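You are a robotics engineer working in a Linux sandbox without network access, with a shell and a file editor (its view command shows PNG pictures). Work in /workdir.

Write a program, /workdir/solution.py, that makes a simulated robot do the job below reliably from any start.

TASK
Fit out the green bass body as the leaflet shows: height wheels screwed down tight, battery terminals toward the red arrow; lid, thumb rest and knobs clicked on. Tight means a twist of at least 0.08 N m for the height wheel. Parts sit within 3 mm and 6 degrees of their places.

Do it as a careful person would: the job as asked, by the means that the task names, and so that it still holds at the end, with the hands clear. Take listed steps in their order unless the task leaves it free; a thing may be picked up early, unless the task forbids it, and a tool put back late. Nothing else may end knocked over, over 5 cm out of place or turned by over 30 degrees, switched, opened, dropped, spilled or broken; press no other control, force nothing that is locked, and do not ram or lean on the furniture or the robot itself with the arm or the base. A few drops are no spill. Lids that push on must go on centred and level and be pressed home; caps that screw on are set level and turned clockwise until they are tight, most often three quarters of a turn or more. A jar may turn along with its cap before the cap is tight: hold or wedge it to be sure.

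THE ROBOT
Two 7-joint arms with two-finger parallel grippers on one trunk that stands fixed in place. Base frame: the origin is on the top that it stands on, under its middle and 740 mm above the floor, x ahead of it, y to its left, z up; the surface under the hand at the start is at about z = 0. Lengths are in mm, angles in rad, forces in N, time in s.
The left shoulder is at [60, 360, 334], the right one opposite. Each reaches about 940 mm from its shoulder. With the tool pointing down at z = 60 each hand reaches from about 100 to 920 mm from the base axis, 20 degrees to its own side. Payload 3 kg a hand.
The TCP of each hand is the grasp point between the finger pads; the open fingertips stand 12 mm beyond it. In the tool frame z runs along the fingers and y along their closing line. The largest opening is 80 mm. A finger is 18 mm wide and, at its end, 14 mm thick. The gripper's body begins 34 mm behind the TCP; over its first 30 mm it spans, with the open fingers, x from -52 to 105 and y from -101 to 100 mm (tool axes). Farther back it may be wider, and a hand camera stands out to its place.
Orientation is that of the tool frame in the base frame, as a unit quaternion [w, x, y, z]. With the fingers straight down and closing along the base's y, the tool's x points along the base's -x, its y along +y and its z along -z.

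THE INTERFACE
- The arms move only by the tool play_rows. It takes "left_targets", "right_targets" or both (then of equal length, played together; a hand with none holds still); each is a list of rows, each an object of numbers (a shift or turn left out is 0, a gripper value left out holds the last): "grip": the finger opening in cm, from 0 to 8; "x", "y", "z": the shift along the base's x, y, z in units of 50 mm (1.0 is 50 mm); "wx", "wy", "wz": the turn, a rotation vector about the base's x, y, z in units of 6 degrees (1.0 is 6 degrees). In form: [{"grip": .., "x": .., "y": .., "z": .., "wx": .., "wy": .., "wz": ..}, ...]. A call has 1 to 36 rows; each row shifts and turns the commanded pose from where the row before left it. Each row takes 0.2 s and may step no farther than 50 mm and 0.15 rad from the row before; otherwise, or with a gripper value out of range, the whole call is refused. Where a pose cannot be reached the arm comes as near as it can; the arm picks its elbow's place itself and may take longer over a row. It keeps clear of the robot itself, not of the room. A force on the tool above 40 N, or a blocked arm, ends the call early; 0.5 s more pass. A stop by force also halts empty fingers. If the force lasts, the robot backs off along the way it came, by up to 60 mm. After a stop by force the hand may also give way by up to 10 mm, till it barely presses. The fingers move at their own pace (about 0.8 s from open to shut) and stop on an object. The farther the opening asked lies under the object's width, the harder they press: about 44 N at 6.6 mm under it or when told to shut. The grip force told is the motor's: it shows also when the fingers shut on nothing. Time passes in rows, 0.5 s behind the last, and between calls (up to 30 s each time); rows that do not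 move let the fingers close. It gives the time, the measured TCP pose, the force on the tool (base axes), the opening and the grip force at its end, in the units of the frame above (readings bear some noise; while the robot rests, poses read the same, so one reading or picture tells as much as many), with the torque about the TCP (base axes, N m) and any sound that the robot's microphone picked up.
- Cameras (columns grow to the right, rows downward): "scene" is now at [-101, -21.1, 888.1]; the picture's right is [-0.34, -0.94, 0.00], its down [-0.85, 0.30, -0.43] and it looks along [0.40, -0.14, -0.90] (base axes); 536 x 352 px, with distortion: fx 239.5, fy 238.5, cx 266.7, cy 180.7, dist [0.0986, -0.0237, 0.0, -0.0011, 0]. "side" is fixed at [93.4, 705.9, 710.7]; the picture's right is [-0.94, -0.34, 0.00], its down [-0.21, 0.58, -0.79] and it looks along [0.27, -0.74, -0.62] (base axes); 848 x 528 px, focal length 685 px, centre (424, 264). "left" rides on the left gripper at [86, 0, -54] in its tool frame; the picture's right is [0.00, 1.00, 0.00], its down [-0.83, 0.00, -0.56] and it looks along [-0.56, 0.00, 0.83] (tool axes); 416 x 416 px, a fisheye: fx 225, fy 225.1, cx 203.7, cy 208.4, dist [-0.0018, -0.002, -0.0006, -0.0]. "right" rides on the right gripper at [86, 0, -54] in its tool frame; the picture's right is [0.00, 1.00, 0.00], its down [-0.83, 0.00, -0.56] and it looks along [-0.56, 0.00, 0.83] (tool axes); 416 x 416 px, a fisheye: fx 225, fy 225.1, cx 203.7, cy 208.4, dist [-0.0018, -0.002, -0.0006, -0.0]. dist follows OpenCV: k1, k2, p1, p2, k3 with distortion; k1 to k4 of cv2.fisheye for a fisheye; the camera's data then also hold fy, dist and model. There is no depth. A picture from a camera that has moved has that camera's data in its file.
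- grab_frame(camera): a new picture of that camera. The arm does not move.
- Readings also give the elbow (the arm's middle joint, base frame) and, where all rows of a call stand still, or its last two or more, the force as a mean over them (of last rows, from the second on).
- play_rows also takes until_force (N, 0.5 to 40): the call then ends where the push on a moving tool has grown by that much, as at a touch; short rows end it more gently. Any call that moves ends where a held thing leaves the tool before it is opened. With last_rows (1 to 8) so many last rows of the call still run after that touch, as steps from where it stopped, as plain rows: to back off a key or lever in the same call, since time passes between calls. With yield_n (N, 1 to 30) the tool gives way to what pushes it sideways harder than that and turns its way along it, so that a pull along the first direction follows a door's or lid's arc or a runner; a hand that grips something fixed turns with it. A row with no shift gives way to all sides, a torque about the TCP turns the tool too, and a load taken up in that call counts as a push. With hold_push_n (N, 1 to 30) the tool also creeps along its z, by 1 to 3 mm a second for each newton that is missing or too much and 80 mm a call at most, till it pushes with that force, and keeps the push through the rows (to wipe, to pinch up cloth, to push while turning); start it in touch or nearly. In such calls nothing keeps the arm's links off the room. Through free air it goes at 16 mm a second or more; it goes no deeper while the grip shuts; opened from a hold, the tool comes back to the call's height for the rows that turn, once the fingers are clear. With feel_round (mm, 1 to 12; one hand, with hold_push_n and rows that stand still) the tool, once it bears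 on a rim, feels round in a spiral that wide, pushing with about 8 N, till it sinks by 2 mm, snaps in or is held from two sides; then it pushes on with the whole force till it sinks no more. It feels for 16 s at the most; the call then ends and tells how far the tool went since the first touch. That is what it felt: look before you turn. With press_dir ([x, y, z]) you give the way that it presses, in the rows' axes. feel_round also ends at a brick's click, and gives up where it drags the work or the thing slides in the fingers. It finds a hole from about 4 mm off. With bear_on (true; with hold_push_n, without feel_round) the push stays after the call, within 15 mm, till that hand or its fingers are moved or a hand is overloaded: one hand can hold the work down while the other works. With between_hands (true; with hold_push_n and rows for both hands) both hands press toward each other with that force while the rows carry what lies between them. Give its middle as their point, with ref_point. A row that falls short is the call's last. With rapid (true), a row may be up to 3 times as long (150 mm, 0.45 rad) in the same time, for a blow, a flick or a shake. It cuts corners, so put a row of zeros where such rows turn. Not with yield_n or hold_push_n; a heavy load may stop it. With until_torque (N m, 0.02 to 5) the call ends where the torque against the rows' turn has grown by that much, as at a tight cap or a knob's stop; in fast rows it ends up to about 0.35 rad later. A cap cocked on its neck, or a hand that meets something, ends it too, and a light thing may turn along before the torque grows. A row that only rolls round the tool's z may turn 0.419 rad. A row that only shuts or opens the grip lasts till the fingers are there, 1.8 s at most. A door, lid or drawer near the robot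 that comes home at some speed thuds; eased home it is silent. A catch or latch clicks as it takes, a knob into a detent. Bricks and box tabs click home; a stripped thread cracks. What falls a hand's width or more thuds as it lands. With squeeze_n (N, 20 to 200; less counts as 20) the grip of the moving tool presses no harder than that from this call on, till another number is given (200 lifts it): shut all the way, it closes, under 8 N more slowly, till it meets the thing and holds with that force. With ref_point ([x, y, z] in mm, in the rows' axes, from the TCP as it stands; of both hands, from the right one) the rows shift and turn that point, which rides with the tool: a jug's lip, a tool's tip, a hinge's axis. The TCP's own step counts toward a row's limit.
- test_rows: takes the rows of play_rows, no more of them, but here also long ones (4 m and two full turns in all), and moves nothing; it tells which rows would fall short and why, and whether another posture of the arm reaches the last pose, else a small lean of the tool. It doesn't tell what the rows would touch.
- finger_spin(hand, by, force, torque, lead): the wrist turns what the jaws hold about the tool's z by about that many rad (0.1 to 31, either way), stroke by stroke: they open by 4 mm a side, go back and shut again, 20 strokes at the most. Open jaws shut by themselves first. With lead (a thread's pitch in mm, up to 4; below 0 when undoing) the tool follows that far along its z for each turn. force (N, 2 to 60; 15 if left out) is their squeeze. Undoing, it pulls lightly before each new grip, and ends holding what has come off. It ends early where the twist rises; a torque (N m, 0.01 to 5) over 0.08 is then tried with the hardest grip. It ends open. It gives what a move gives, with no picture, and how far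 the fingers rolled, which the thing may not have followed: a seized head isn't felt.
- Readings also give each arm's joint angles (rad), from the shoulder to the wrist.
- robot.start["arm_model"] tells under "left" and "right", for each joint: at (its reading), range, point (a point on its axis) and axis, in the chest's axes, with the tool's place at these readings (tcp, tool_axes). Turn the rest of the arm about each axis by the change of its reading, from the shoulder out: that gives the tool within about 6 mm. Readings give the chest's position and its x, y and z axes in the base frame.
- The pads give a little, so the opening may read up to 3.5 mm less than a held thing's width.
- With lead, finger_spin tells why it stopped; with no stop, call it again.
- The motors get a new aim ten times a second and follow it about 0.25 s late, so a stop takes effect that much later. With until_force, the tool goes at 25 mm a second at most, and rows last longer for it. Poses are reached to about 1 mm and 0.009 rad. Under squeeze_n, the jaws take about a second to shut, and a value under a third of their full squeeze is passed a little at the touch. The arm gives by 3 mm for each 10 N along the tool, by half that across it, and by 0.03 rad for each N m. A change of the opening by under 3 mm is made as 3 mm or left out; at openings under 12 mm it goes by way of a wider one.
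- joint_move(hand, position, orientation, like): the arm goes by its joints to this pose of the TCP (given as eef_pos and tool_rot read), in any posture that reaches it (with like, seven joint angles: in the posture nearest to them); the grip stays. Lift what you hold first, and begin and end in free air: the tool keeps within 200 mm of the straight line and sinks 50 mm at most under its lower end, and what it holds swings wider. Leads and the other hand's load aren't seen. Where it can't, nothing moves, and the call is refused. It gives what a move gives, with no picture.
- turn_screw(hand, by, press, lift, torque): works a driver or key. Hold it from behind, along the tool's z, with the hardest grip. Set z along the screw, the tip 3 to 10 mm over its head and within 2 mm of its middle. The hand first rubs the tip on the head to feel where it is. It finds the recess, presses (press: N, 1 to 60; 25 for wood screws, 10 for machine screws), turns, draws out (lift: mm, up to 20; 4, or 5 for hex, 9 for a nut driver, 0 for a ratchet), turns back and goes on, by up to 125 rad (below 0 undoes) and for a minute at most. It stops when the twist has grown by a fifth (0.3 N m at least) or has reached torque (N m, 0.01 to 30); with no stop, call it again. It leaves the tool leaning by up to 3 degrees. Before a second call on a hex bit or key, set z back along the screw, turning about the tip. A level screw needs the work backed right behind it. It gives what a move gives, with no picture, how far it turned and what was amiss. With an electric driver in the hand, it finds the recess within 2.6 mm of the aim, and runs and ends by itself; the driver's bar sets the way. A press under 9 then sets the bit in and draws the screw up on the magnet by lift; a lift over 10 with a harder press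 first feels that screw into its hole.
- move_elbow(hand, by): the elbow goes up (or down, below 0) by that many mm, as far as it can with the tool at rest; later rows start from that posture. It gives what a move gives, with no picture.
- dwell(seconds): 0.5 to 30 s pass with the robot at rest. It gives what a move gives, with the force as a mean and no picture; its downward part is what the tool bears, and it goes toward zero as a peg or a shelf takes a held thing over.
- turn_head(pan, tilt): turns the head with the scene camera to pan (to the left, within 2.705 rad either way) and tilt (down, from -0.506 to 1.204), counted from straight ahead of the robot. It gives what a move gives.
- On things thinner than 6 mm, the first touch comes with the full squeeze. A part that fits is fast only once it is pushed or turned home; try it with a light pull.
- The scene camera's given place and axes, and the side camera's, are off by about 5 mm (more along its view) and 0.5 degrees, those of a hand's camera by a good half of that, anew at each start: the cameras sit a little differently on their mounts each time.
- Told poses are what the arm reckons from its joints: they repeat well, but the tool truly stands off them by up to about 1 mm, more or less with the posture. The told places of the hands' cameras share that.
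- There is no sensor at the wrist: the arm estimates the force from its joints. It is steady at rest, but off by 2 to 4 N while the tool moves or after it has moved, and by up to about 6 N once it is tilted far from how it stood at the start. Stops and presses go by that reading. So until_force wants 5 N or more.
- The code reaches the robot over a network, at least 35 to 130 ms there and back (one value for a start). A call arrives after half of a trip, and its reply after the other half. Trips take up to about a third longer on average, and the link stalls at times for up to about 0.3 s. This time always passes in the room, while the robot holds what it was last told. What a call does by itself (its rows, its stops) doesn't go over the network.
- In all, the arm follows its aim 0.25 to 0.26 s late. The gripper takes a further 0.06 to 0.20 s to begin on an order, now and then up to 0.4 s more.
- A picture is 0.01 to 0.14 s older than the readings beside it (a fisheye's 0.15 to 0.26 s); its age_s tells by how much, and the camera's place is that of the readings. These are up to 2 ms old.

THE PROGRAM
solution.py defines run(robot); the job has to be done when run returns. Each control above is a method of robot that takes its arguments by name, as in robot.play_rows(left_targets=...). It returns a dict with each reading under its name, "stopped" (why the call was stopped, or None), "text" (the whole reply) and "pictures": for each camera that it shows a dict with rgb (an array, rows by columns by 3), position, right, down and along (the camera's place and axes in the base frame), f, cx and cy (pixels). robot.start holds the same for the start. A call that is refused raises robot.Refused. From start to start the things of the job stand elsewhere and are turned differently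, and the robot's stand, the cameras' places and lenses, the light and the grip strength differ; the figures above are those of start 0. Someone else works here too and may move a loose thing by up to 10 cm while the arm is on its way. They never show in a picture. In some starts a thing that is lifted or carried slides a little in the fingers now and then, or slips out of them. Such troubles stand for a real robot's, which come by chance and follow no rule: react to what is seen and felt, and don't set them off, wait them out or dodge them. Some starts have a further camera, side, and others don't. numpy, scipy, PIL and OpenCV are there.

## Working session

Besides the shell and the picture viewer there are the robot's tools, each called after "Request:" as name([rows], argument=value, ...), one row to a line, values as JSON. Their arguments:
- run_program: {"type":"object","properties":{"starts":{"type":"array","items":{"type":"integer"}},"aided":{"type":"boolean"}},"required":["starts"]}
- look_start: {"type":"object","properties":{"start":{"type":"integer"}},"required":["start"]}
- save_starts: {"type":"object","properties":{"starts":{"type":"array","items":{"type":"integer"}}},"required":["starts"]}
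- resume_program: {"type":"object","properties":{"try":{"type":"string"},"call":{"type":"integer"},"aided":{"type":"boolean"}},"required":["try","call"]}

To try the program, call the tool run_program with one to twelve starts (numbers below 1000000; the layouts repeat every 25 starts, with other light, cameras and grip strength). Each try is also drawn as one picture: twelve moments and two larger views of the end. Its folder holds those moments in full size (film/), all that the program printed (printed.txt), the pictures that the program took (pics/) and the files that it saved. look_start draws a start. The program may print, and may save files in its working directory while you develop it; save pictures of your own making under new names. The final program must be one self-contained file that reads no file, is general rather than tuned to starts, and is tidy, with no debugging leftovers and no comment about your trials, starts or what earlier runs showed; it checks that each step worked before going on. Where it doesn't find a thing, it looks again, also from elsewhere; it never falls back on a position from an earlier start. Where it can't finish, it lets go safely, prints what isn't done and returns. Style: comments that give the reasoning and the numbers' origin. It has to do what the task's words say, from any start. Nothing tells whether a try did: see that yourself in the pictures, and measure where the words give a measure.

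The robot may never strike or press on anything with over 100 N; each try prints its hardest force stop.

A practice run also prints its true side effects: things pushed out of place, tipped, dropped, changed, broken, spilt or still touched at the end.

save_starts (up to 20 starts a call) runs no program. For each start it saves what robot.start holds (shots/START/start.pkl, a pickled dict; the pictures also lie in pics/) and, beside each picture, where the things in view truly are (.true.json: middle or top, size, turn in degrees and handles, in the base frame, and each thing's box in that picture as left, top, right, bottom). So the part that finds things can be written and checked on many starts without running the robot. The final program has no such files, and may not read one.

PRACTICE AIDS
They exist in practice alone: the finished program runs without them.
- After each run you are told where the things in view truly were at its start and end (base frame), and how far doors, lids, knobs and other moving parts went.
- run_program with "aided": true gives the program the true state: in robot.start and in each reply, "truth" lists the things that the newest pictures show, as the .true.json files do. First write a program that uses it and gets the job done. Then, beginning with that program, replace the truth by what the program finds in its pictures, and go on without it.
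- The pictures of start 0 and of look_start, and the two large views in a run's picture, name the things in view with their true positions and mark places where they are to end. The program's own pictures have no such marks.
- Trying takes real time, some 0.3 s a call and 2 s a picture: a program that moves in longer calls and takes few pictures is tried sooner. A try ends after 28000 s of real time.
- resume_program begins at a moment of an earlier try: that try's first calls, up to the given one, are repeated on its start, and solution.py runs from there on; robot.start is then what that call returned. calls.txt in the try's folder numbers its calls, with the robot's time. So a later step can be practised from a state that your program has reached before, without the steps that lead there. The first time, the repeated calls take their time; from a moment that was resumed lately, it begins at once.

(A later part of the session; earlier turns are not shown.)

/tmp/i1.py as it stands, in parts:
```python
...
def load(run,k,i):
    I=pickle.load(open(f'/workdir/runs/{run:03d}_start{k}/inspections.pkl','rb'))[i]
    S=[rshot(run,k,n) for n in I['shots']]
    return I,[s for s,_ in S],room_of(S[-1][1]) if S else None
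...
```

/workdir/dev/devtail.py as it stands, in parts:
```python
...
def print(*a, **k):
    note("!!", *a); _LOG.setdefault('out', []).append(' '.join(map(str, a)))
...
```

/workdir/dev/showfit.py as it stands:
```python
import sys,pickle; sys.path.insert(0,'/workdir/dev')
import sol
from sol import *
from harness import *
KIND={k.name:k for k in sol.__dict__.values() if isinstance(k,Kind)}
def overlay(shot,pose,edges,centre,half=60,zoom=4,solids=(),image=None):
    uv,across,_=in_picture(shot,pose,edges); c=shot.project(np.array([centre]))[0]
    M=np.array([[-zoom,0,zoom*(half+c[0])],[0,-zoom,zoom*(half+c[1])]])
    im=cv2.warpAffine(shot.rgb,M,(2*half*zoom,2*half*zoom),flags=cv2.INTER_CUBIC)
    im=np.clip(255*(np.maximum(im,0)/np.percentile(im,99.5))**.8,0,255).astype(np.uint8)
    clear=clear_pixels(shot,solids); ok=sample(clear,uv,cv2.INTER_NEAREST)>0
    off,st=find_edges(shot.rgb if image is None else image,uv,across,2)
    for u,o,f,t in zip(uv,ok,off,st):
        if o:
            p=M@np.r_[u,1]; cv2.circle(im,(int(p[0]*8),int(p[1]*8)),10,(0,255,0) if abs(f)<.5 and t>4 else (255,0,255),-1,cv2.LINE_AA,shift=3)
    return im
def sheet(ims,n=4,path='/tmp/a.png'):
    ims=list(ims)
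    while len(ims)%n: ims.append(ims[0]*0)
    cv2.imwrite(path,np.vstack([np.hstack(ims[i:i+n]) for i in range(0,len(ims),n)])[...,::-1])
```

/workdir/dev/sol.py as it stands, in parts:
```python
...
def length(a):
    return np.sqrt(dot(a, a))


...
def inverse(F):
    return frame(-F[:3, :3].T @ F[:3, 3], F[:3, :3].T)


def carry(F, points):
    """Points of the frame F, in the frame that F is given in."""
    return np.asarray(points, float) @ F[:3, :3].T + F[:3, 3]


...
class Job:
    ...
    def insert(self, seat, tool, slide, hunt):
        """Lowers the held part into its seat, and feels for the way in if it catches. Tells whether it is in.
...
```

```bash
cd /workdir/dev; sed -n 1,175p src/45_holds.py; cat /tmp/i1.py /tmp/s1.sh /tmp/ed.py
```

```text
# ---------------------------------------------------------------- ways to get hold of a part

EASY = 3.3  # a plan that costs less is taken as it is; comfortable ones cost about 1
FIN = 5.0  # the lid is taken by the fin on its top, which is this thick


def jaw_span(kind, yaw=0):
    """What the jaws close on, with the hand at this heading to the part. The battery's terminals stand out by 4 mm."""
    if yaw % 180 and not kind.round:
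        return kind.size[0] + 4 * (kind.upright is BATTERY)
    return FIN if kind is LID else kind.size[1]


class Hold:
    """A way to get at a part. `way` lists tool poses in the part's frame, from the one to look
    from to the one that touches it; `span` is what the jaws then close on, or 0 for a press."""

    def __init__(self, way, span, opening, cost, plain=False):
        self.way, self.span, self.opening, self.cost, self.plain = np.array(way), span, opening, cost, plain
        self.release = None  # where it tips the part over: the tool's pose to let go in, from the part's new frame


def plain_holds(kind):
    """Upright on the part's middle, as it goes into its seat.

    The first look is from beyond the part, where the camera sees it from nearly straight above;
    an error in height then makes none in its place."""
    holds, span = [], jaw_span(kind)
    for yaw, play, (ahead, height) in product(range(0, 360, 15 if kind.round else 180), (7, 4, 2.5),
                                              ((50, 80), (30, 95), (60, 125))):
        stations = ((ahead, height), (ahead / 2, height), (0, height), (0, kind.height + 22), (0, kind.grip))
        holds.append(Hold([tool_at(turn("z", yaw) @ [x, 0, z], yaw) for x, z in stations], span, span + 2 * play,
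                          (7 - play) / 6 + (height - 80) / 100, plain=True))
    return holds


def leaning_way(point, yaw, lean, lower, aside=0.0):
    """Along the fingers, till a spot of their end is at `point`: the spot lies `lower` mm toward the
    lower edge and `aside` mm along the closing line."""
    tool = tool_at((0, 0, 0), yaw, lean)
    tool = shifted(tool, point - carry(tool, (lower * np.clip(lean / 20, -1, 1), aside, TIP)))
    return [shifted(tool, (10 * UP - 45 * tool[:3, 2]) * part) for part in (1, 0.5, 0)]


def awkward_holds(thing):
    """Any pinch that will lift a part out of a tight place: leaning, off its middle or end to end.

    The leans end where the camera (28 degrees) or the plug on the other side comes down to the table."""
    kind, holds = thing.kind, []
    long_side = kind.size[0] if kind is not LID else 27.0
    sides = [(yaw, x) for yaw in range(0, 360, 15 if kind.round else 180)
             for x in ([0] if long_side < 25 else np.linspace(-1, 1, 7) * (long_side / 2 - 7))]
    if not kind.round and kind.size[0] < 65:
        sides += [(90, 0), (270, 0)]
    # Among the fittings on the body there may be room only for a pinch by the top 4 mm.
    deepest = min(kind.grip - TIP, 6)
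    depths = (deepest, kind.shoulder - 4) if thing.on_body and kind.shoulder > deepest + 6 else (deepest,)
    for (yaw, x), lean, play, depth in product(sides, (0, 10, 19, 27, -12, -25, -38), (7, 3.5), depths):
        span, height = jaw_span(kind, yaw), depth + 3 * abs(np.sin(np.radians(lean)))
        holds.append(Hold(leaning_way(np.array([x, 0, height]), yaw, lean, 6), span, span + 2 * play,
                          abs(lean) / 60 + abs(x) / 60 + (7 - play) / 6 + (depth - deepest) / 6))
    return holds


def tipping_holds(kind):
    """For a part that lies on its side or head: a pinch with the hand leaning as far as it can to one
    side, to let go with it leaning to the other. From those 74 degrees the part falls onto its next face."""
    holds = []
    if kind.up[2]:
        ways = range(0, 360, 30) if kind.round else (90, 270) if kind.size[0] > 30 else (0, 90, 180, 270)
    else:
        ways = [round(np.degrees(np.arctan2(kind.up[1], kind.up[0])))]
    for way, (about, lean, later), play in product(ways, ((0, -45, 29), (180, 29, -45)), (7, 3.5)):
        yaw, span = way + about, jaw_span(kind, way)
        hold = Hold(leaning_way((2 + 3 * abs(np.sin(np.radians(lean)))) * UP, yaw, lean, 6), span, span + 2 * play, (7 - play) / 6)
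        # It is set down on the edge between the two faces, unless the fingertips would get there first.
        middle = carry(inverse(hold.way[-1]), kind.height / 2 * UP)
        height = (jaw_span(kind, way + 90) * np.sin(np.radians(74)) + kind.height * np.cos(np.radians(74))) / 2
        tool = tool_at((0, 0, 0), yaw, later)
        tool = shifted(tool, height * UP - carry(tool, middle))
        hold.release = shifted(tool, max(1.5 - carry(tool, [(-9, 0, TIP), (9, 0, TIP)])[:, 2].min(), 0) * UP)
        holds.append(hold)
    return holds


def proper_holds(kind):
    """The holds that bring a part nearer to its seat."""
    return plain_holds(kind) if kind is kind.upright else tipping_holds(kind)


def presses(thing, bench_yaw):
    """Fingertips on a part's top, to drag it from where no pinch gets round it.

    In a corner it takes one finger of the wide open hand, which is only 50 mm from the hand's end."""
    kind, holds = thing.kind, []
    reach = kind.size[0] / 2 - 10
    spots = (0, -reach, -reach / 2, reach / 2, reach) if reach > 20 and kind is not LID else (0,)
    for x, yaw, lean, aside in product(spots, range(0, 360, 15), (20, 28, 35, -20, -35, -50), (0, 50, -50)):
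        way = leaning_way(np.array([x, 0, kind.height]), yaw + bench_yaw - yaw_of(thing.pose), lean, 9, aside)
        holds.append(Hold(way, 0, 80 if aside else 0, abs(lean) / 60 + abs(x) / 60 + abs(aside) / 80))
    return holds


def slack(room, tools, opening, thing, but=()):
    """For each tool pose: how much more room the hand has there than the errors of place ask for."""
    outline, palm = hand_spheres(opening), slice(len(PALM))
    points = carry_all(tools, outline[:, :3])
    # Where the part lies on the body, the fingertips have to go down to that.
    raised = points + 4 * thing.on_body * UP
    gaps = np.minimum.reduce([room.furniture_gap(raised) - 3.5, room.stand_gap(points) - 6,
                              room.things_gap(points, (thing, *but)) - 1.5])
    gaps[:, palm] = np.minimum.reduce([gaps[:, palm], points[:, palm, 2] - 4, thing.gap(points[:, palm]) - 2])
    return (gaps - outline[:, 3]).min(1)


class Plan:
    """A hold with the hand for it and the posture to begin in."""

    def __init__(self, cost, thing, hold, hand, joints):
        self.cost, self.thing, self.hold, self.hand, self.joints = cost, thing, hold, hand, joints
        self.drag = None  # the shift, where the part is to be dragged
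        self.frees = None  # the other part, where this one is only in the way

    @property
    def way(self):
        return self.thing.pose @ self.hold.way

    @property
    def end(self):
        return self.way[-1] if self.drag is None else shifted(self.way[-1], self.drag)


class Planner:
    """Chooses holds, and remembers those that didn't work out."""

    def __init__(self, arms, room):
        self.arms, self.room, self.barred = arms, room, []

    def bar(self, hand, tool):
        self.barred.append((hand, tool))

    def doubt(self, hand, tool):
        """The cost of a pose like those that failed before: each one nearby counts against it."""
        near = [np.abs(tool - failed)[:3, :3].max() for other, failed in self.barred
                if hand == other and length((tool - failed)[:3, 3]) < 30]
        return np.inf if near and min(near) < 0.1 else sum(3 if turned < 0.6 else 1 for turned in near)

    def with_room(self, thing, holds, but=()):
        """The holds that the hand has room for, each with its cost, the cheapest first."""
        found = []
        for opening in {hold.opening for hold in holds}:
            group = [hold for hold in holds if hold.opening == opening]
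            ways = thing.pose @ np.array([hold.way for hold in group])
            spare = slack(self.room, ways[:, -1], opening, thing, but)
            for station in range(ways.shape[1] - 1):
                left = spare > 0
                if left.any():
                    # The jaws are wide open for the first look, and travel wants some more room.
                    there = slack(self.room, ways[left, station], opening if station else 80, thing, but)
                    spare[left] = np.minimum(spare[left], there - (0 if station else 2))
            found += [(hold.cost + (max(9 - room, 0) / 7) ** 2, hold) for hold, room in zip(group, spare) if room > 0]
        return sorted(found, key=lambda option: option[0])

    def choose(self, thing, holds, extra=lambda hand, hold: 0.0, but=()):
        """The best plan among some holds, or None. `extra` is the cost of what is to follow."""
        arms, best, known = self.arms, None, set()
        for cost, hold in self.with_room(thing, holds, but):
            if best and cost + 0.3 > best.cost:
                break
            way = thing.pose @ hold.way[[0, -1]]
            for hand in HANDS:
                key = hand, way.tobytes()
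                if key in known:
"""replay inspections: RUN starts..."""
import sys,time; sys.path.insert(0,'/workdir/dev')
from rs import *
def room_of(D):
    r=Room(); r.body=D['body']; r.leaflet=D['leaflet']
    for t in D['things']:
        th=Thing(KIND2[t[0]].rests[t[3]],t[1]); th.seat=t[2]; r.things.append(th)
    return r
KIND2={k.name:k for k in KINDS}
def load(run,k,i):
    I=pickle.load(open(f'/workdir/runs/{run:03d}_start{k}/inspections.pkl','rb'))[i]
    S=[rshot(run,k,n) for n in I['shots']]
    return I,[s for s,_ in S],room_of(S[-1][1]) if S else None
if __name__=='__main__':
  run=int(sys.argv[1])
  for k in map(int,sys.argv[2:]):
    for i in range(len(pickle.load(open(f'/workdir/runs/{run:03d}_start{k}/inspections.pkl','rb')))):
        I,shots,room=load(run,k,i)
        if not shots: continue
        t0=time.time(); kind=KIND2[I['kind']]
        F=sorted(fallen_fits(shots,room,kind,I['place'],I['span']),key=lambda f:-f[0])
        if not F: print(k,i,'none'); continue
        sc,th=F[0]; up=th.pose[:3,:3]@th.kind.up
        sec=next((s for s,t in F if (t.pose[:3,:3]@t.kind.up)@up<0.8),0)
        T=I['true']; c=carry(th.pose,th.kind.height/2*UP)
        tr=f"tilt {T['tilt']} d {length(T['centre']-c):.1f}" if T and length(T['centre']-c)<150 and T['name'][-4:]==kind.name[-4:] else ''
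        print(k,i,kind.name[:7],len(shots),f"{sc:.2f} 2nd {sec:.2f}",th.kind.up.astype(int),f"yaw {yaw_of(th.pose):.0f} z {th.place[2]:.1f} tilt {np.degrees(np.arccos(min(1,th.pose[2,2]))):.0f} |",tr,f"{time.time()-t0:.0f}s")
for d in /workdir/runs/$1_start${2:-*}; do echo == $(basename $d); grep -E "DROP|INSPECT|TRUE |!!" $d/notes.txt | grep -v "(dev)" | sed -E "s/array//g; s/np.float64//g; s/\[[0-9]+ t=[0-9]+ /[/; s/ +/ /g; s/'yaw', [-0-9.]+, //; s/[(),']//g; s/\[ /[/g; s/([0-9])\.[0-9]*([] ])/\1\2/g" | awk '/INSPECT/{next} /TRUE/{sub(/TRUE [a-z -]+/,"T ")} {k=$0; sub(/^[^ ]* /,"",k); if(k==p){c++; next} if(c)print "  x" c; c=0; p=k; print}' | cut -c1-110; done
import re
def sub(f,a,b,n=1):
    p='/workdir/dev/src/'+f; s=open(p).read()
    assert s.count(a)>=1,(f,a[:60]); assert n==0 or s.count(a)==n,(f,s.count(a),a[:60])
    open(p,'w').write(s.replace(a,b))
def between(f,a,b,new):
    p='/workdir/dev/src/'+f; s=open(p).read()
    i=s.index(a); j=s.index(b,i) if b else len(s)
    open(p,'w').write(s[:i]+new+s[j:])
```

```bash
cd /workdir/dev; cp -r src /tmp/src_023; cat devtail.py | head -70; cat > /tmp/l1.py <<'E'
import sys; sys.path.insert(0,'/tmp'); from i1 import *
import glob
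for d in sorted(glob.glob('/workdir/runs/023_start*')):
    k=int(d.split('start')[1]); L=pickle.load(open(d+'/inspections.pkl','rb'))
    out=[]
    for i,I in enumerate(L):
        T=I['true']
        if not I['shots']: continue
        D=pickle.load(open(f'{d}/shots/{I["shots"][-1]}.pkl','rb'))
        b=D['body']
        if T and T['name'][-4:]==I['kind'][-4:] and length((np.array(T['centre'])-I['place'])[:2])<I['span']+5:
            c=carry(inverse(b),np.array(T['centre']))
            out.append(f"{i}:{I['kind'][:7]} n{len(I['shots'])} {c.round().astype(int)} t{T['tilt']:.0f}")
    print(k,len(L),'; '.join(out))
E
python3 /tmp/l1.py | sed -E 's/ +/ /g'
```

```text
# ================================================================ development only
import os, pickle, time, json, sys, traceback
cv2.setNumThreads(1)
np.set_printoptions(precision=2, suppress=True, linewidth=190)
_LOG = {}
_print = print
def _fmt(a):
    if isinstance(a, (float, np.floating)): return f"{a:.2f}"
    return str(a)
def note(*a):
    if 'f' in _LOG: _print(f"[{_LOG['spy'].n} t={_LOG['spy'].t:.0f} s{_LOG.get('k',0)}]", *map(_fmt, a), file=_LOG['f'], flush=True)
def print(*a, **k):
    note("!!", *a); _LOG.setdefault('out', []).append(' '.join(map(str, a)))
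class _Spy:
    def __init__(s, robot):
        s._r = robot; s.start = robot.start; s.Refused = robot.Refused; s.n = 0; s.t = 0; s.log = open('spy.txt', 'w'); s.truth = None
    def __getattr__(s, name):
        f = getattr(s._r, name)
        def g(**k):
            short = {a: (f'{len(b)} rows {json.dumps({x: round(y, 3) for x, y in b[0].items() if abs(y) > 1e-4})}' if a.endswith('_targets') else (np.round(b, 2).tolist() if isinstance(b, (list, tuple, float)) else b)) for a, b in k.items()}
            s.n += 1
            try: r = f(**k)
            except s.Refused as e:
                _print(s.n, 'REFUSED', name, short, e, file=s.log, flush=True); note('REFUSED', name, str(e)[:100]); raise
            s.truth = r.get('truth') or s.truth
            h = k.get('hand') or k.get('camera') or ('left' if 'left_targets' in k else 'right')
            info = ''
            if h in ('left', 'right') and h + '_eef_pos' in r:
                info = f"pos {r[h+'_eef_pos']} F {r[h+'_wrist_force']} w {r[h+'_gripper_width']} g {r[h+'_grasp_force']}"
                if 'like' in k: info += f" dq {np.abs(np.array(k['like'])-r[h+'_joint angles']).max():.2f}"
            extra = ' | '.join(l for l in r.get('text', '').split('\n') if l and not l.startswith(('time_s', 'left_', 'right_', 'chest', 'head pan', 'truth')))
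            s.t = r.get('time_s', s.t)
            _print(f"{s.n} t={s.t} {name} {short} -> {info} {extra if name != 'grab_frame' else ''}", file=s.log, flush=True)
            if r.get('stopped') and 'until_force' not in k and name != 'finger_spin' or 'thud' in extra: note('STOP', name, extra[:300])
            return r
        return g
_run, _look, _fit, _approach = run, Arms.look, Job.fit, Job.approach
def _look2(self, camera):
    shot = _look(self, camera); _LOG['k'] = _LOG.get('k', 0) + 1
    if 'f' in _LOG:
        d = dict(shot.__dict__); d['rgb'] = shot.rgb.astype(np.uint8); load = self.load.get(camera)
        pickle.dump(dict(shot=d, n=_LOG['spy'].n, load=load and (load.kind.name, load.in_hand), truth=_LOG['spy'].truth, body=self.room.body, leaflet=self.room.leaflet,
                         things=[(t.kind.name, t.pose, t.seat, t.kind.upright.rests.index(t.kind) if t.kind in t.kind.upright.rests else 0) for t in self.room.things if t.in_hand is None]), open(f"shots/{_LOG['k']}.pkl", 'wb'))
        if load and _LOG['spy'].truth:
            T = shot.tool @ load.in_hand; c = carry(T, (0, 0, load.kind.height / 2))
            t = min(_LOG['spy'].truth, key=lambda t: length(t['centre'] - c)); d = (t['centre'] - c) @ shot.tool[:3, :3]
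            if length(d) < 25 and (length(d) > 2.2 or t['tilt'] > 1): note('TRUE-IN-HAND', t['name'], d, 'tilt', t['tilt'])
    return shot
Arms.look = _look2
def _fit2(self, seat):
    note('==', SEATS.index(seat), seat.kind.name, 'things', len(self.room.things))
    if 'f' in _LOG:
        pickle.dump(dict(body=self.survey.body, room=self.room.body, leaflet=self.room.leaflet, mount=self.arms.mount, bias=self.arms.bias, wood=self.arms.wood, n=_LOG['spy'].n,
                         things=[(t.kind.name, t.pose, t.seat) for t in self.room.things]), open(f"state{SEATS.index(seat)}.pkl", 'wb'))
    try: return _fit(self, seat)
    finally: _LOG['done'] = len(SEATS) - len(self.todo)
Job.fit = _fit2
def _approach2(self, plan):
    T = plan.way[-1]
    note('plan', plan.thing.kind.name, plan.thing.place[:2].round(), plan.hand, 'plain' if plan.hold.plain else 'tip' if plan.hold.release is not None else 'awkward' if plan.drag is None else f'drag {plan.drag.round()}',
         f"cost {plan.cost:.1f} yaw {yaw_of(T):.0f} lean {np.degrees(np.arcsin(-T[2,0])):.0f} open {plan.hold.opening:.0f}")
    return _approach(self, plan)
Job.approach = _approach2
_inspect = Survey.inspect
def _inspect2(self, kind, place, span):
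    k0 = _LOG.get('k', 0); r = _inspect(self, kind, place, span)
    if 'f' in _LOG:
        true = None
102 35 2:pickup n4 [ 94 -193 56] t0; 3:pickup n3 [ 146 -283 22] t75; 4:pickup n3 [ 146 -283 22] t75; 5:pickup n4 [-106 -445 10] t0; 6:pickup n4 [ 6 -469 11] t0; 11:pickup n3 [ 146 -283 22] t75; 12:pickup n4 [ 146 -283 22] t75; 16:saddle n4 [ 28 122 68] t34; 17:saddle n3 [ 49 305 8] t0; 18:saddle n3 [ 2 443 7] t0; 19:saddle n4 [ 69 121 53] t0; 20:saddle n3 [ 60 300 8] t0; 21:saddle n4 [ 75 272 8] t0; 22:thumb r n3 [79 61 53] t0; 23:thumb r n3 [ 80 300 8] t0; 24:tailpie n3 [-190 79 29] t29; 25:tailpie n3 [-190 79 29] t29; 26:tailpie n4 [-190 79 29] t29; 27:tailpie n2 [-190 79 29] t29; 28:tailpie n3 [-190 79 29] t29; 29:tailpie n3 [-190 79 29] t29
103 22 2:saddle n4 [ -9 122 67] t0; 3:saddle n3 [-18 301 7] t90; 4:saddle n4 [-45 279 7] t90; 5:saddle n3 [-45 279 7] t90; 6:saddle n3 [-45 279 7] t90; 7:saddle n4 [-19 302 8] t0; 8:tailpie n4 [-60 177 63] t14; 9:tailpie n4 [-60 177 63] t14; 10:tailpie n4 [-118 301 6] t0; 11:battery n3 [107 170 54] t0; 12:battery n3 [ 61 301 9] t0; 14:black k n4 [-103 74 55] t90; 15:black k n4 [-19 300 10] t90; 16:black k n4 [-22 305 9] t0; 17:black k n3 [-12 292 9] t0
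105 32 1:pickup n3 [ 304 -465 12] t0; 2:pickup n3 [-59 -53 55] t0; 3:pickup n1 [ -60 -300 10] t0; 4:height n3 [19 87 57] t90; 5:height n3 [ 2 -279 4] t0; 6:height n4 [-45 122 53] t0; 7:height n4 [-45 122 53] t0; 25:thumb r n4 [79 0 54] t0; 26:thumb r n3 [ -39 -280 8] t0; 30:black k n3 [-119 115 56] t0; 31:black k n3 [-203 3 8] t0
106 17 0:pickup n3 [ 2 -52 47] t0; 1:height n3 [82 52 49] t180; 2:height n1 [ 0 -279 4] t180; 12:tailpie n3 [266 384 7] t0; 13:battery n4 [ 1 -283 9] t0; 14:battery n3 [100 298 9] t0; 15:battery n1 [ 101 -322 10] t0; 16:battery n4 [ 1 -282 9] t0
108 28 2:pickup n3 [ 65 -49 55] t0; 3:pickup n4 [ 22 -321 11] t0; 4:height n3 [ 91 219 7] t0; 5:height n4 [ 91 219 7] t0; 6:height n4 [180 280 4] t0; 9:saddle n4 [153 265 8] t0; 10:saddle n3 [ 73 121 53] t180; 11:saddle n3 [ -2 305 6] t90; 12:saddle n4 [ 0 300 6] t90; 13:saddle n4 [ 2 303 7] t0; 14:saddle n3 [-79 322 7] t0; 15:saddle n3 [172 304 8] t0; 16:thumb r n3 [94 -1 53] t90; 17:thumb r n4 [ 23 -304 9] t180; 18:thumb r n4 [ 23 -304 9] t90; 19:thumb r n4 [ 21 -301 9] t90; 20:thumb r n4 [ 23 -303 9] t0; 21:tailpie n3 [129 268 9] t2; 22:tailpie n3 [120 300 7] t0; 23:black k n3 [-98 156 56] t0; 24:black k n3 [-177 237 9] t88; 25:black k n3 [ 21 301 8] t0
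109 53 2:pickup n3 [ 142 -275 11] t0; 3:height n3 [ 5 -131 30] t0; 4:thumb r n3 [118 215 11] t0; 5:thumb r n3 [100 301 8] t0; 6:battery n4 [ 1 -309 10] t0
```

```bash
cd /workdir/dev; sed -n 1,135p src/30_fit.py; cat rs.py | head -30
```

```text
# ---------------------------------------------------------------- fitting models to edges

def contour(eye, corners):
    """The corners of a convex solid that make up its outline from the eye, in their order."""
    rays = corners - eye
    ahead = unit(rays.mean(0))
    across = unit(np.cross(ahead, (0.31, 0.95, 0.02)))
    flat = rays @ np.array([across, np.cross(ahead, across)]).T / np.maximum(rays @ ahead, 1)[:, None]
    return corners[cv2.convexHull((1000 * flat).astype(np.float32), returnPoints=False)[:, 0]]


def silhouette(eye, corners, step=2.0):
    """Samples along that outline: point, tangent, outward normal."""
    chain = contour(eye, corners)
    links = np.roll(chain, -1, 0) - chain
    # Links are counted by the length that they show, so those that point at the eye get no samples.
    ends = np.cumsum(length(np.cross(links, unit(chain - eye))))
    at = np.arange(step / 2, ends[-1], step)
    k = np.searchsorted(ends, at)
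    points = chain[k] + links[k] * (1 - (ends[k] - at) / np.diff(ends, prepend=0)[k])[:, None]
    normals = unit(np.cross(links[k], points - eye))
    normals *= np.sign(dot(normals, points - corners.mean(0)))[:, None]
    return np.stack([points, unit(links[k]), normals], 1)


def fingers(shot):
    """Both fingers as convex solids: the pad's end, and the carrier that flares out above it."""
    half = shot.opening / 2
    sections = (((0, 13.5, 12), (0, 15, -8)), ((9, 15, -5), (14, 26, -22), (12, 26, -40)))
    return [carry(shot.tool, [(x, side * (half + y), z) for *ys, z in section for y in ys for x in (-9.5, 9.5)])
            for section in sections for side in (1, -1)]


def clear_pixels(shot, solids=(), margin=2):
    """Where a hand camera's picture shows the room: inside the lens, and off the hand and the solids."""
    rows, columns = np.indices(shot.rgb.shape[:2])
    a, b = (columns - shot.centre[0]) / shot.focal[0], (rows - shot.centre[1]) / shot.focal[1]
    # The lens ends 1.05 rad off its axis. The gripper's body hides what lies below an arc that is
    # 0.74 rad from the axis in the middle; the mount's play moves that by up to 0.04 rad.
    clear = ((np.hypot(a, b) < 1.03) & (b < 0.69 - 0.26 * a * a)).astype(np.uint8)
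    for corners in fingers(shot) + shot.screens + list(solids):
        outline = shot.project(silhouette(shot.eye, corners, 3)[:, 0])
        cv2.fillPoly(clear, [np.round(outline * 8).astype(np.int32)], 0, shift=3)
    return cv2.erode(clear, np.ones((2 * margin + 1,) * 2, np.uint8), borderValue=0)


def in_picture(shot, pose, edges):
    """Pixels of edge samples, the edges' normals there, and how a step of the pose moves them."""
    view = inverse(shot.pose) @ pose
    points, tangents, normals = np.moveaxis(edges, 1, 0)
    uv = shot.pixels(carry(view, points))
    rate = np.stack([shot.pixels(carry(view, points + 0.01 * axis)) - uv for axis in np.eye(3)], 1) / 0.01
    along = unit(np.einsum("ni,nij->nj", tangents, rate))
    across = along[:, ::-1] * [1, -1]
    slope = np.einsum("nij,nj->ni", rate, across)
    sign = np.where(dot(slope, normals) < 0, -1, 1)[:, None]
    return uv, across * sign, np.c_[slope, np.cross(points, slope)] * sign


def find_edges(image, uv, across, reach):
    """The offset and strength of the best edge near each pixel. In a one-channel image only steps
    upward count, in a coloured one all."""
    at = np.arange(-reach - 1.5, reach + 1.51, 0.5)
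    line = uv[:, None] + at[:, None] * across[:, None]
    aside = across[:, None, ::-1] * [0.8, -0.8]
    profile = sum(sample(image, line + k * aside, cv2.INTER_CUBIC) for k in (-1, 0, 1)) / 3
    step = (profile[:, 3:] + profile[:, 2:-1] - profile[:, 1:-2] - profile[:, :-3]) / 2
    step, at = (length(step) if step.ndim == 3 else step), (at[3:] + at[:-3]) / 2
    peaks = step[:, 1:-1] * ((step[:, 1:-1] >= step[:, 2:]) & (step[:, 1:-1] > step[:, :-2]))
    k, i = (peaks * np.exp(-(at[1:-1] / reach) ** 2)).argmax(1) + 1, np.arange(len(uv))
    before, top, after = step[i, k - 1], step[i, k], step[i, k + 1]
    offset = at[k] + np.clip(0.25 * (before - after) / np.minimum(before - 2 * top + after, -1e-6), -0.5, 0.5)
    return offset, np.maximum(peaks[i, k - 1], 0)


def measure(shot, image, clear, pose, edges, reach):
    """For the edge samples that show: their points, Jacobian, offsets (px) and trust (0 to 1)."""
    uv, across, jacobian = in_picture(shot, pose, edges)
    shown = sample(clear, uv, cv2.INTER_NEAREST) > 0
    if not shown.any():
        return np.zeros((0, 3)), np.zeros((0, 6)), np.zeros(0), np.zeros(0)
    offset, strength = find_edges(image, uv[shown], across[shown], reach)
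    # The pictures' grain makes steps of 2 to 3 grey levels.
    full = 5 if image.ndim == 2 else 12
    trust = np.minimum(strength / full, 1) ** 2 * np.maximum(1 - (offset / max(0.8 * reach, 1.3)) ** 2, 0) ** 2
    return edges[shown, 0], jacobian[shown], offset, trust


EDGE_NOISE = 0.35  # px, the scatter of the edges round a fitted model


def body_edges(eye):
    """The rims of the cavities and the outlines of the pins and nuts, all with green on their outer side."""
    edges = [BODY_RIMS]
    for corners in BODY_PINS:
        outline = silhouette(eye, corners, 1.5)
        # A pin's foot lies in its own shadow.
        edges.append(outline[outline[:, 0, 2] > BODY_TOP + 4])
    for nut, shaft in zip(NUTS, SHAFTS):
        outline = silhouette(eye, nut, 1.0)
        rays = unit(eye - outline[:, 0])
        sight = outline[:, None, 0] + np.arange(0, 25, 2.0)[:, None] * rays[:, None]
        edges.append(outline[pin_gap(sight, *shaft).min(1) > 0.8])
    return np.concatenate(edges)


BODY_RIMS = np.concatenate([rim(x, y, BODY_TOP, a, b, 4, 2.5) for x, y, a, b in CAVITIES + (NECK_POCKET,)])
BODY_RIMS = BODY_RIMS[BODY_RIMS[:, 0, 1] > -160]
BODY_PINS = [solid(d, d, d / 2, ((BODY_TOP, 0), (BODY_TOP + h, 0)), x, y) for x, y, d, h in POSTS + STUDS + THUMB_PINS]
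# From above, a shaft lies within the outline of its nut, which is 12 mm across the flats.
NUTS = [np.array([turn("z", 60 * k)[:, 0] * 6.93 + (x, y, BODY_TOP + z) for k in range(6) for z in (0, 2)])
        for x, y, _, _ in SHAFTS]


def greenness(shot):
    return shot.rgb[..., 1] - shot.rgb[..., 0]


def calibrate(shots, body):
    """Finds the body, and how the camera really sits on its hand, from views of it from all sides."""
    mount, drift = MOUNT, np.zeros(12)
    # What is known beforehand: the body lies level and 45 mm high, the mount is right to 3 mm and 0.4 degrees.
    doubt = np.array([20, 20, 0.3, 1e-3, 1e-3, 0.05, 4, 4, 4, 0.01, 0.01, 0.01])
    masks = [clear_pixels(shot, margin=8) for shot in shots]
    for reach in (14, 12, 8, 6, 4, 3, 2, 2):
        normal, pull, trusts = np.diag(doubt ** -2.0), -drift / doubt ** 2, []
        for shot, clear in zip(shots, masks):
            shot.pose = shot.tool @ mount
            camera = inverse(body) @ shot.pose
            _, jacobian, offset, trust = measure(shot, greenness(shot), clear, body, body_edges(camera[:3, 3]), reach)
            axes, shift, twist = camera[:3, :3], jacobian[:, :3], jacobian[:, 3:]
            jacobian = np.c_[jacobian, -shift @ axes, (np.cross(camera[:3, 3], shift) - twist) @ axes]
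            # The edges of one view share the arm's error, so ten of them count as one.
"""load shots saved by devtail"""
import sys,pickle,glob,re; sys.path.insert(0,'/workdir/dev')
from showfit import *
def rshot(run,k,n):
    D=pickle.load(open(f'/workdir/runs/{run:03d}_start{k}/shots/{n}.pkl','rb'))
    s=Shot.__new__(Shot); s.__dict__.update({a:b for a,b in D['shot'].items() if a not in('clear','smooth')}); s.rgb=s.rgb.astype(np.float32)
    return s,D
def notes(run,k): return open(f'/workdir/runs/{run:03d}_start{k}/notes.txt').read().split('\n')
def crop(shot,centre,half=50,zoom=4):
    c=shot.project(np.array([centre]))[0]
    M=np.array([[-zoom,0,zoom*(half+c[0])],[0,-zoom,zoom*(half+c[1])]])
    im=cv2.warpAffine(shot.rgb,M,(2*half*zoom,2*half*zoom),flags=cv2.INTER_CUBIC)
    return np.clip(255*(np.maximum(im,0)/np.percentile(im,99.5))**.8,0,255).astype(np.uint8)
from builtins import print
```

```bash
cd /workdir/dev; sed -n 143,193p src/30_fit.py; sed -n 70,110p devtail.py | cut -c1-200
```

```text
def refine(shots, pose, edges_of, doubt, reaches, image_of, solids=(), weight_of=None):
    """Fits a pose to the edges in some pictures. Gives it with the share of the edges that was found."""
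    doubt, drift = np.array(doubt, float), np.zeros(6)
    views = [(shot, image_of(shot), clear_pixels(shot, solids) if len(solids) else shot.clear) for shot in shots]
    for reach in reaches:
        normal, pull, found, count = np.diag(doubt ** -2.0), -drift / doubt ** 2, 0.0, 8.0
        for shot, image, clear in views:
            points, jacobian, offset, trust = measure(shot, image, clear, pose,
                                                      edges_of(carry(inverse(pose), shot.eye)), reach)
            weight = np.ones(len(points)) if weight_of is None else weight_of(points)
            weighted = jacobian.T * trust * weight / (3 * EDGE_NOISE ** 2)
            normal, pull = normal + weighted @ jacobian, pull + weighted @ offset
            found, count = found + trust @ weight, count + weight.sum()
        step = np.linalg.solve(normal, pull)
        pose, drift = nudged(pose, step), drift + step
    return pose, found / count


def part_edges(kind, eye):
    return np.concatenate([silhouette(eye, kind.corners, 1.5 if kind.size[0] < 30 else 2.5), kind.marks])


LEVEL = (3, 3, 1e-3, 1e-3, 1e-3, 0.15)  # a part that rests on a known surface can only shift and turn


def fit_part(shots, kind, pose, doubt=LEVEL, reaches=(5, 4, 3, 2, 2), solids=()):
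    doubt = np.r_[doubt[:5], 1e-3 if kind.round else doubt[5]]
    return refine(shots, pose, lambda eye: part_edges(kind, eye), doubt, reaches, lambda shot: shot.rgb, solids)


def fit_body(shots, body, spot, solids):
    """The body's frame, trued up on the edges round one spot of it."""
    return refine(shots, body, body_edges, (3, 3, 0.3, 1e-3, 1e-3, 0.01), (8, 6, 4, 3, 2, 2), greenness, solids,
                  lambda points: 1 / (1 + (length(points[:, :2] - spot[:2]) / 50) ** 2) ** 2)


def fit_held(shot, kind, in_hand, doubt, reaches):
    """Fits a part that shows between the fingers. Gives its frame in the tool's, and the share found."""
    pose, share = refine([shot], shot.tool @ in_hand, lambda eye: np.concatenate([part_edges(kind, eye), kind.brim]),
                         (*doubt, 1e-3, 1e-3, 1e-3 if kind.round else 0.01), reaches, lambda shot: shot.rgb)
    return inverse(shot.tool) @ pose, share


def slide_in_hand(shot, kind, seen):
    """How far a held part has slid down since it showed at `seen` in the tool's frame."""
    fits = [fit_held(shot, kind, seen @ lying(0, 0, -by), (0.05, 0.3, 0.5), (2, 2)) for by in np.arange(0, 8, 0.75)]
    now, share = max(fits, key=lambda fit: fit[1])
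    slide = -(inverse(seen) @ now)[2, 3]
    # Edges behind the part make up a little of the share, and the light moves its own by up to 1 mm.
    return slide if share > fits[0][1] + 0.08 and slide > 1.2 else 0.0
        true = None
        if _LOG['spy'].truth:
            known = [t.place for t in self.room.things if t.in_hand is None]
            free = [t for t in _LOG['spy'].truth if not any(length((t['centre'] - p)[:2]) < 5 and abs(t['centre'][2] - p[2]) < 12 for p in known) and max(t['size']) < 130]
            true = min(free, key=lambda t: length((t['centre'] - np.array(place))[:2]), default=None)
        note('TRUE', true and (true['name'], np.array(true['centre']), 'yaw', true['yaw'], 'tilt', true['tilt']), 'FOUND', r and (r.kind.up, carry(r.pose, r.kind.height / 2 * UP), round(yaw_of(r.pose)
        _LOG.setdefault('insp', []).append(dict(kind=kind.name, place=place, span=span, shots=list(range(k0 + 1, _LOG['k'] + 1)), true=true, found=r and (kind.rests.index(r.kind), r.pose)))
        pickle.dump(_LOG['insp'], open('inspections.pkl', 'wb'))
    return r
Survey.inspect = _inspect2
def run(robot):
    os.makedirs('shots', exist_ok=True)
    _LOG.update(f=open('notes.txt', 'w'), spy=_Spy(robot)); t0 = time.time()
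    try:
        globals().get('_experiment', _run)(_LOG['spy'])
    except Exception:
        note(traceback.format_exc()); _print(traceback.format_exc()[-600:])
    _print('done', _LOG.get('done'), 'troubles', len(_LOG.get('out', [])), 'sim', _LOG['spy'].t, 'real', round(time.time() - t0), [o[:70] for o in _LOG.get('out', [])[-2:]])
```

```bash
cd /workdir/runs; grep -n -B4 "saddle is no longer" 023_start103/notes.txt | cut -c1-170 | grep -v " fit " | head -24; grep -n -B4 "saddle is no longer" 023_start108/notes.txt | cut -c1-170| grep -v " fit " | head -12; grep -h "find_again" 023_start*/notes.txt | awk '{for(i=1;i<=NF;i++) if($i ~ /^-?[01]\.[0-9][0-9]$/){ if($i<0.75) print; break}}' | cut -c1-90 | head -30
```

```text
213-[538 t=963 s88] TRUE ('saddle', array([302., 126.,   7.]), 'yaw', -55.0, 'tilt', 90) FOUND (array([1., 0., 0.]), array([276.15, 103.94,   6.5 ]), -145)
214-[540 t=963 s88] plan saddle [276. 104.] left awkward cost 3.4 yaw -55 lean -0 open 29
215-[543 t=968 s89] find_again saddle 1.17 [ 0.09 -0.6 ] 1.51
216-[546 t=972 s89] met [ 0.82 -0.36  9.96] [ 0.5  0.2 -1.9] stopped in row 13 (left hand): the force on the tool changed by as much as was asked; the commanded pose now 
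217:[547 t=974 s89] !! saddle: the saddle is no longer where it was
--
243-[560 t=992 s93] TRUE ('saddle', array([276., 104.,   7.]), 'yaw', 125.0, 'tilt', 90) FOUND (array([1., 0., 0.]), array([275.83, 104.15,   6.5 ]), -145)
244-[564 t=997 s93] plan saddle [276. 104.] right awkward cost 3.8 yaw 125 lean -12 open 29
245-[568 t=1002 s94] find_again saddle 1.00 [ 1.44 -0.47] -0.95
246-[571 t=1007 s94] met [-0.65  2.01  9.63] [-2.6  2.  -0.7] stopped in row 14 (right hand): the force on the tool changed by as much as was asked; the commanded pose no
247:[572 t=1009 s94] !! saddle: the saddle is no longer where it was
--
273-[583 t=1026 s97] TRUE ('saddle', array([276., 104.,   7.]), 'yaw', 125.0, 'tilt', 90) FOUND (array([1., 0., 0.]), array([274.17, 104.03,   6.5 ]), -146)
274-[585 t=1026 s97] plan saddle [274. 104.] right awkward cost 4.4 yaw -56 lean -0 open 29
275-[588 t=1029 s98] find_again saddle 1.20 [-0.52  0.26] 2.62
276-[591 t=1034 s98] met [-0.08  0.33  9.18] [-1.1 -1.3 -1.3] stopped in row 14 (right hand): the force on the tool changed by as much as was asked; the commanded pose no
277:[592 t=1035 s98] !! saddle: the saddle is no longer where it was
212-[599 t=1068 s108] plan saddle [522. 308.] left plain cost 0.2 yaw 41 lean 0 open 30
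213-[602 t=1072 s109] find_again saddle 1.31 [ 0.21 -0.13] -0.97
214-[606 t=1075 s110] find_again saddle 0.72 [-0.01  0.01] -0.15
215-[608 t=1078 s110] grip saddle 0.00 26.70
216:[610 t=1080 s110] !! saddle: the saddle is no longer where it was
[406 t=557 s80] find_again pickup -0.00 [33.32 13.24] -20.43
[703 t=1126 s110] find_again height wheel 0.45 [-4.95  2.11] -24.62
[778 t=1240 s128] find_again height wheel 0.35 [-7.4  -8.95] 26.82
[794 t=1260 s132] find_again height wheel 0.68 [ 0.02 -0.1 ] 0.00
[1496 t=2250 s265] find_again black knob 0.74 [ 0.05 -0.36] -0.00
[416 t=697 s77] find_again height wheel 0.44 [0.2  0.12] -0.00
[606 t=1075 s110] find_again saddle 0.72 [-0.01  0.01] -0.15
[838 t=1211 s131] find_again black knob 0.57 [ 1.58 -1.04] 0.75
[876 t=1266 s134] find_again black knob 0.47 [-0.47  2.88] 0.20
[922 t=1333 s139] find_again black knob 0.48 [-0.59 -0.98] -0.52
[948 t=1372 s142] find_again black knob 0.48 [-2.42 -4.25] 0.41
[968 t=1399 s145] find_again black knob 0.64 [ 0.74 -0.54] -0.42
[989 t=1428 s148] find_again black knob 0.44 [-1.54 -4.18] -0.24
[1034 t=1493 s153] find_again black knob 0.54 [1.42 2.28] -0.31
[1059 t=1527 s156] find_again black knob 0.54 [-0.13 -0.48] 0.83
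[1080 t=1554 s159] find_again black knob 0.66 [ 0.58 -0.38] -0.49
[1100 t=1580 s162] find_again black knob 0.55 [ 0.71 -0.74] 0.30
[1125 t=1613 s165] find_again black knob 0.45 [ 0.03 -0.63] -1.10
[1151 t=1648 s168] find_again black knob 0.49 [0.77 0.58] 1.72
[1176 t=1682 s171] find_again black knob 0.40 [1.53 0.73] 7.37
[1201 t=1717 s174] find_again black knob 0.44 [0.76 0.35] 2.18
[1227 t=1753 s177] find_again black knob 0.59 [ 0.77 -0.95] 0.48
[1535 t=2178 s241] find_again black knob 0.36 [-13.8   7.4] -0.00
[1970 t=2788 s340] find_again black knob 0.64 [-15.32   3.61] -0.00
[2010 t=2848 s350] find_again black knob 0.53 [ 9.05 10.5 ] -0.00
[2047 t=2901 s359] find_again black knob 0.59 [ 9.44 10.47] -0.00
[2063 t=2921 s363] find_again black knob 0.31 [-14.13   0.12] 0.00
```

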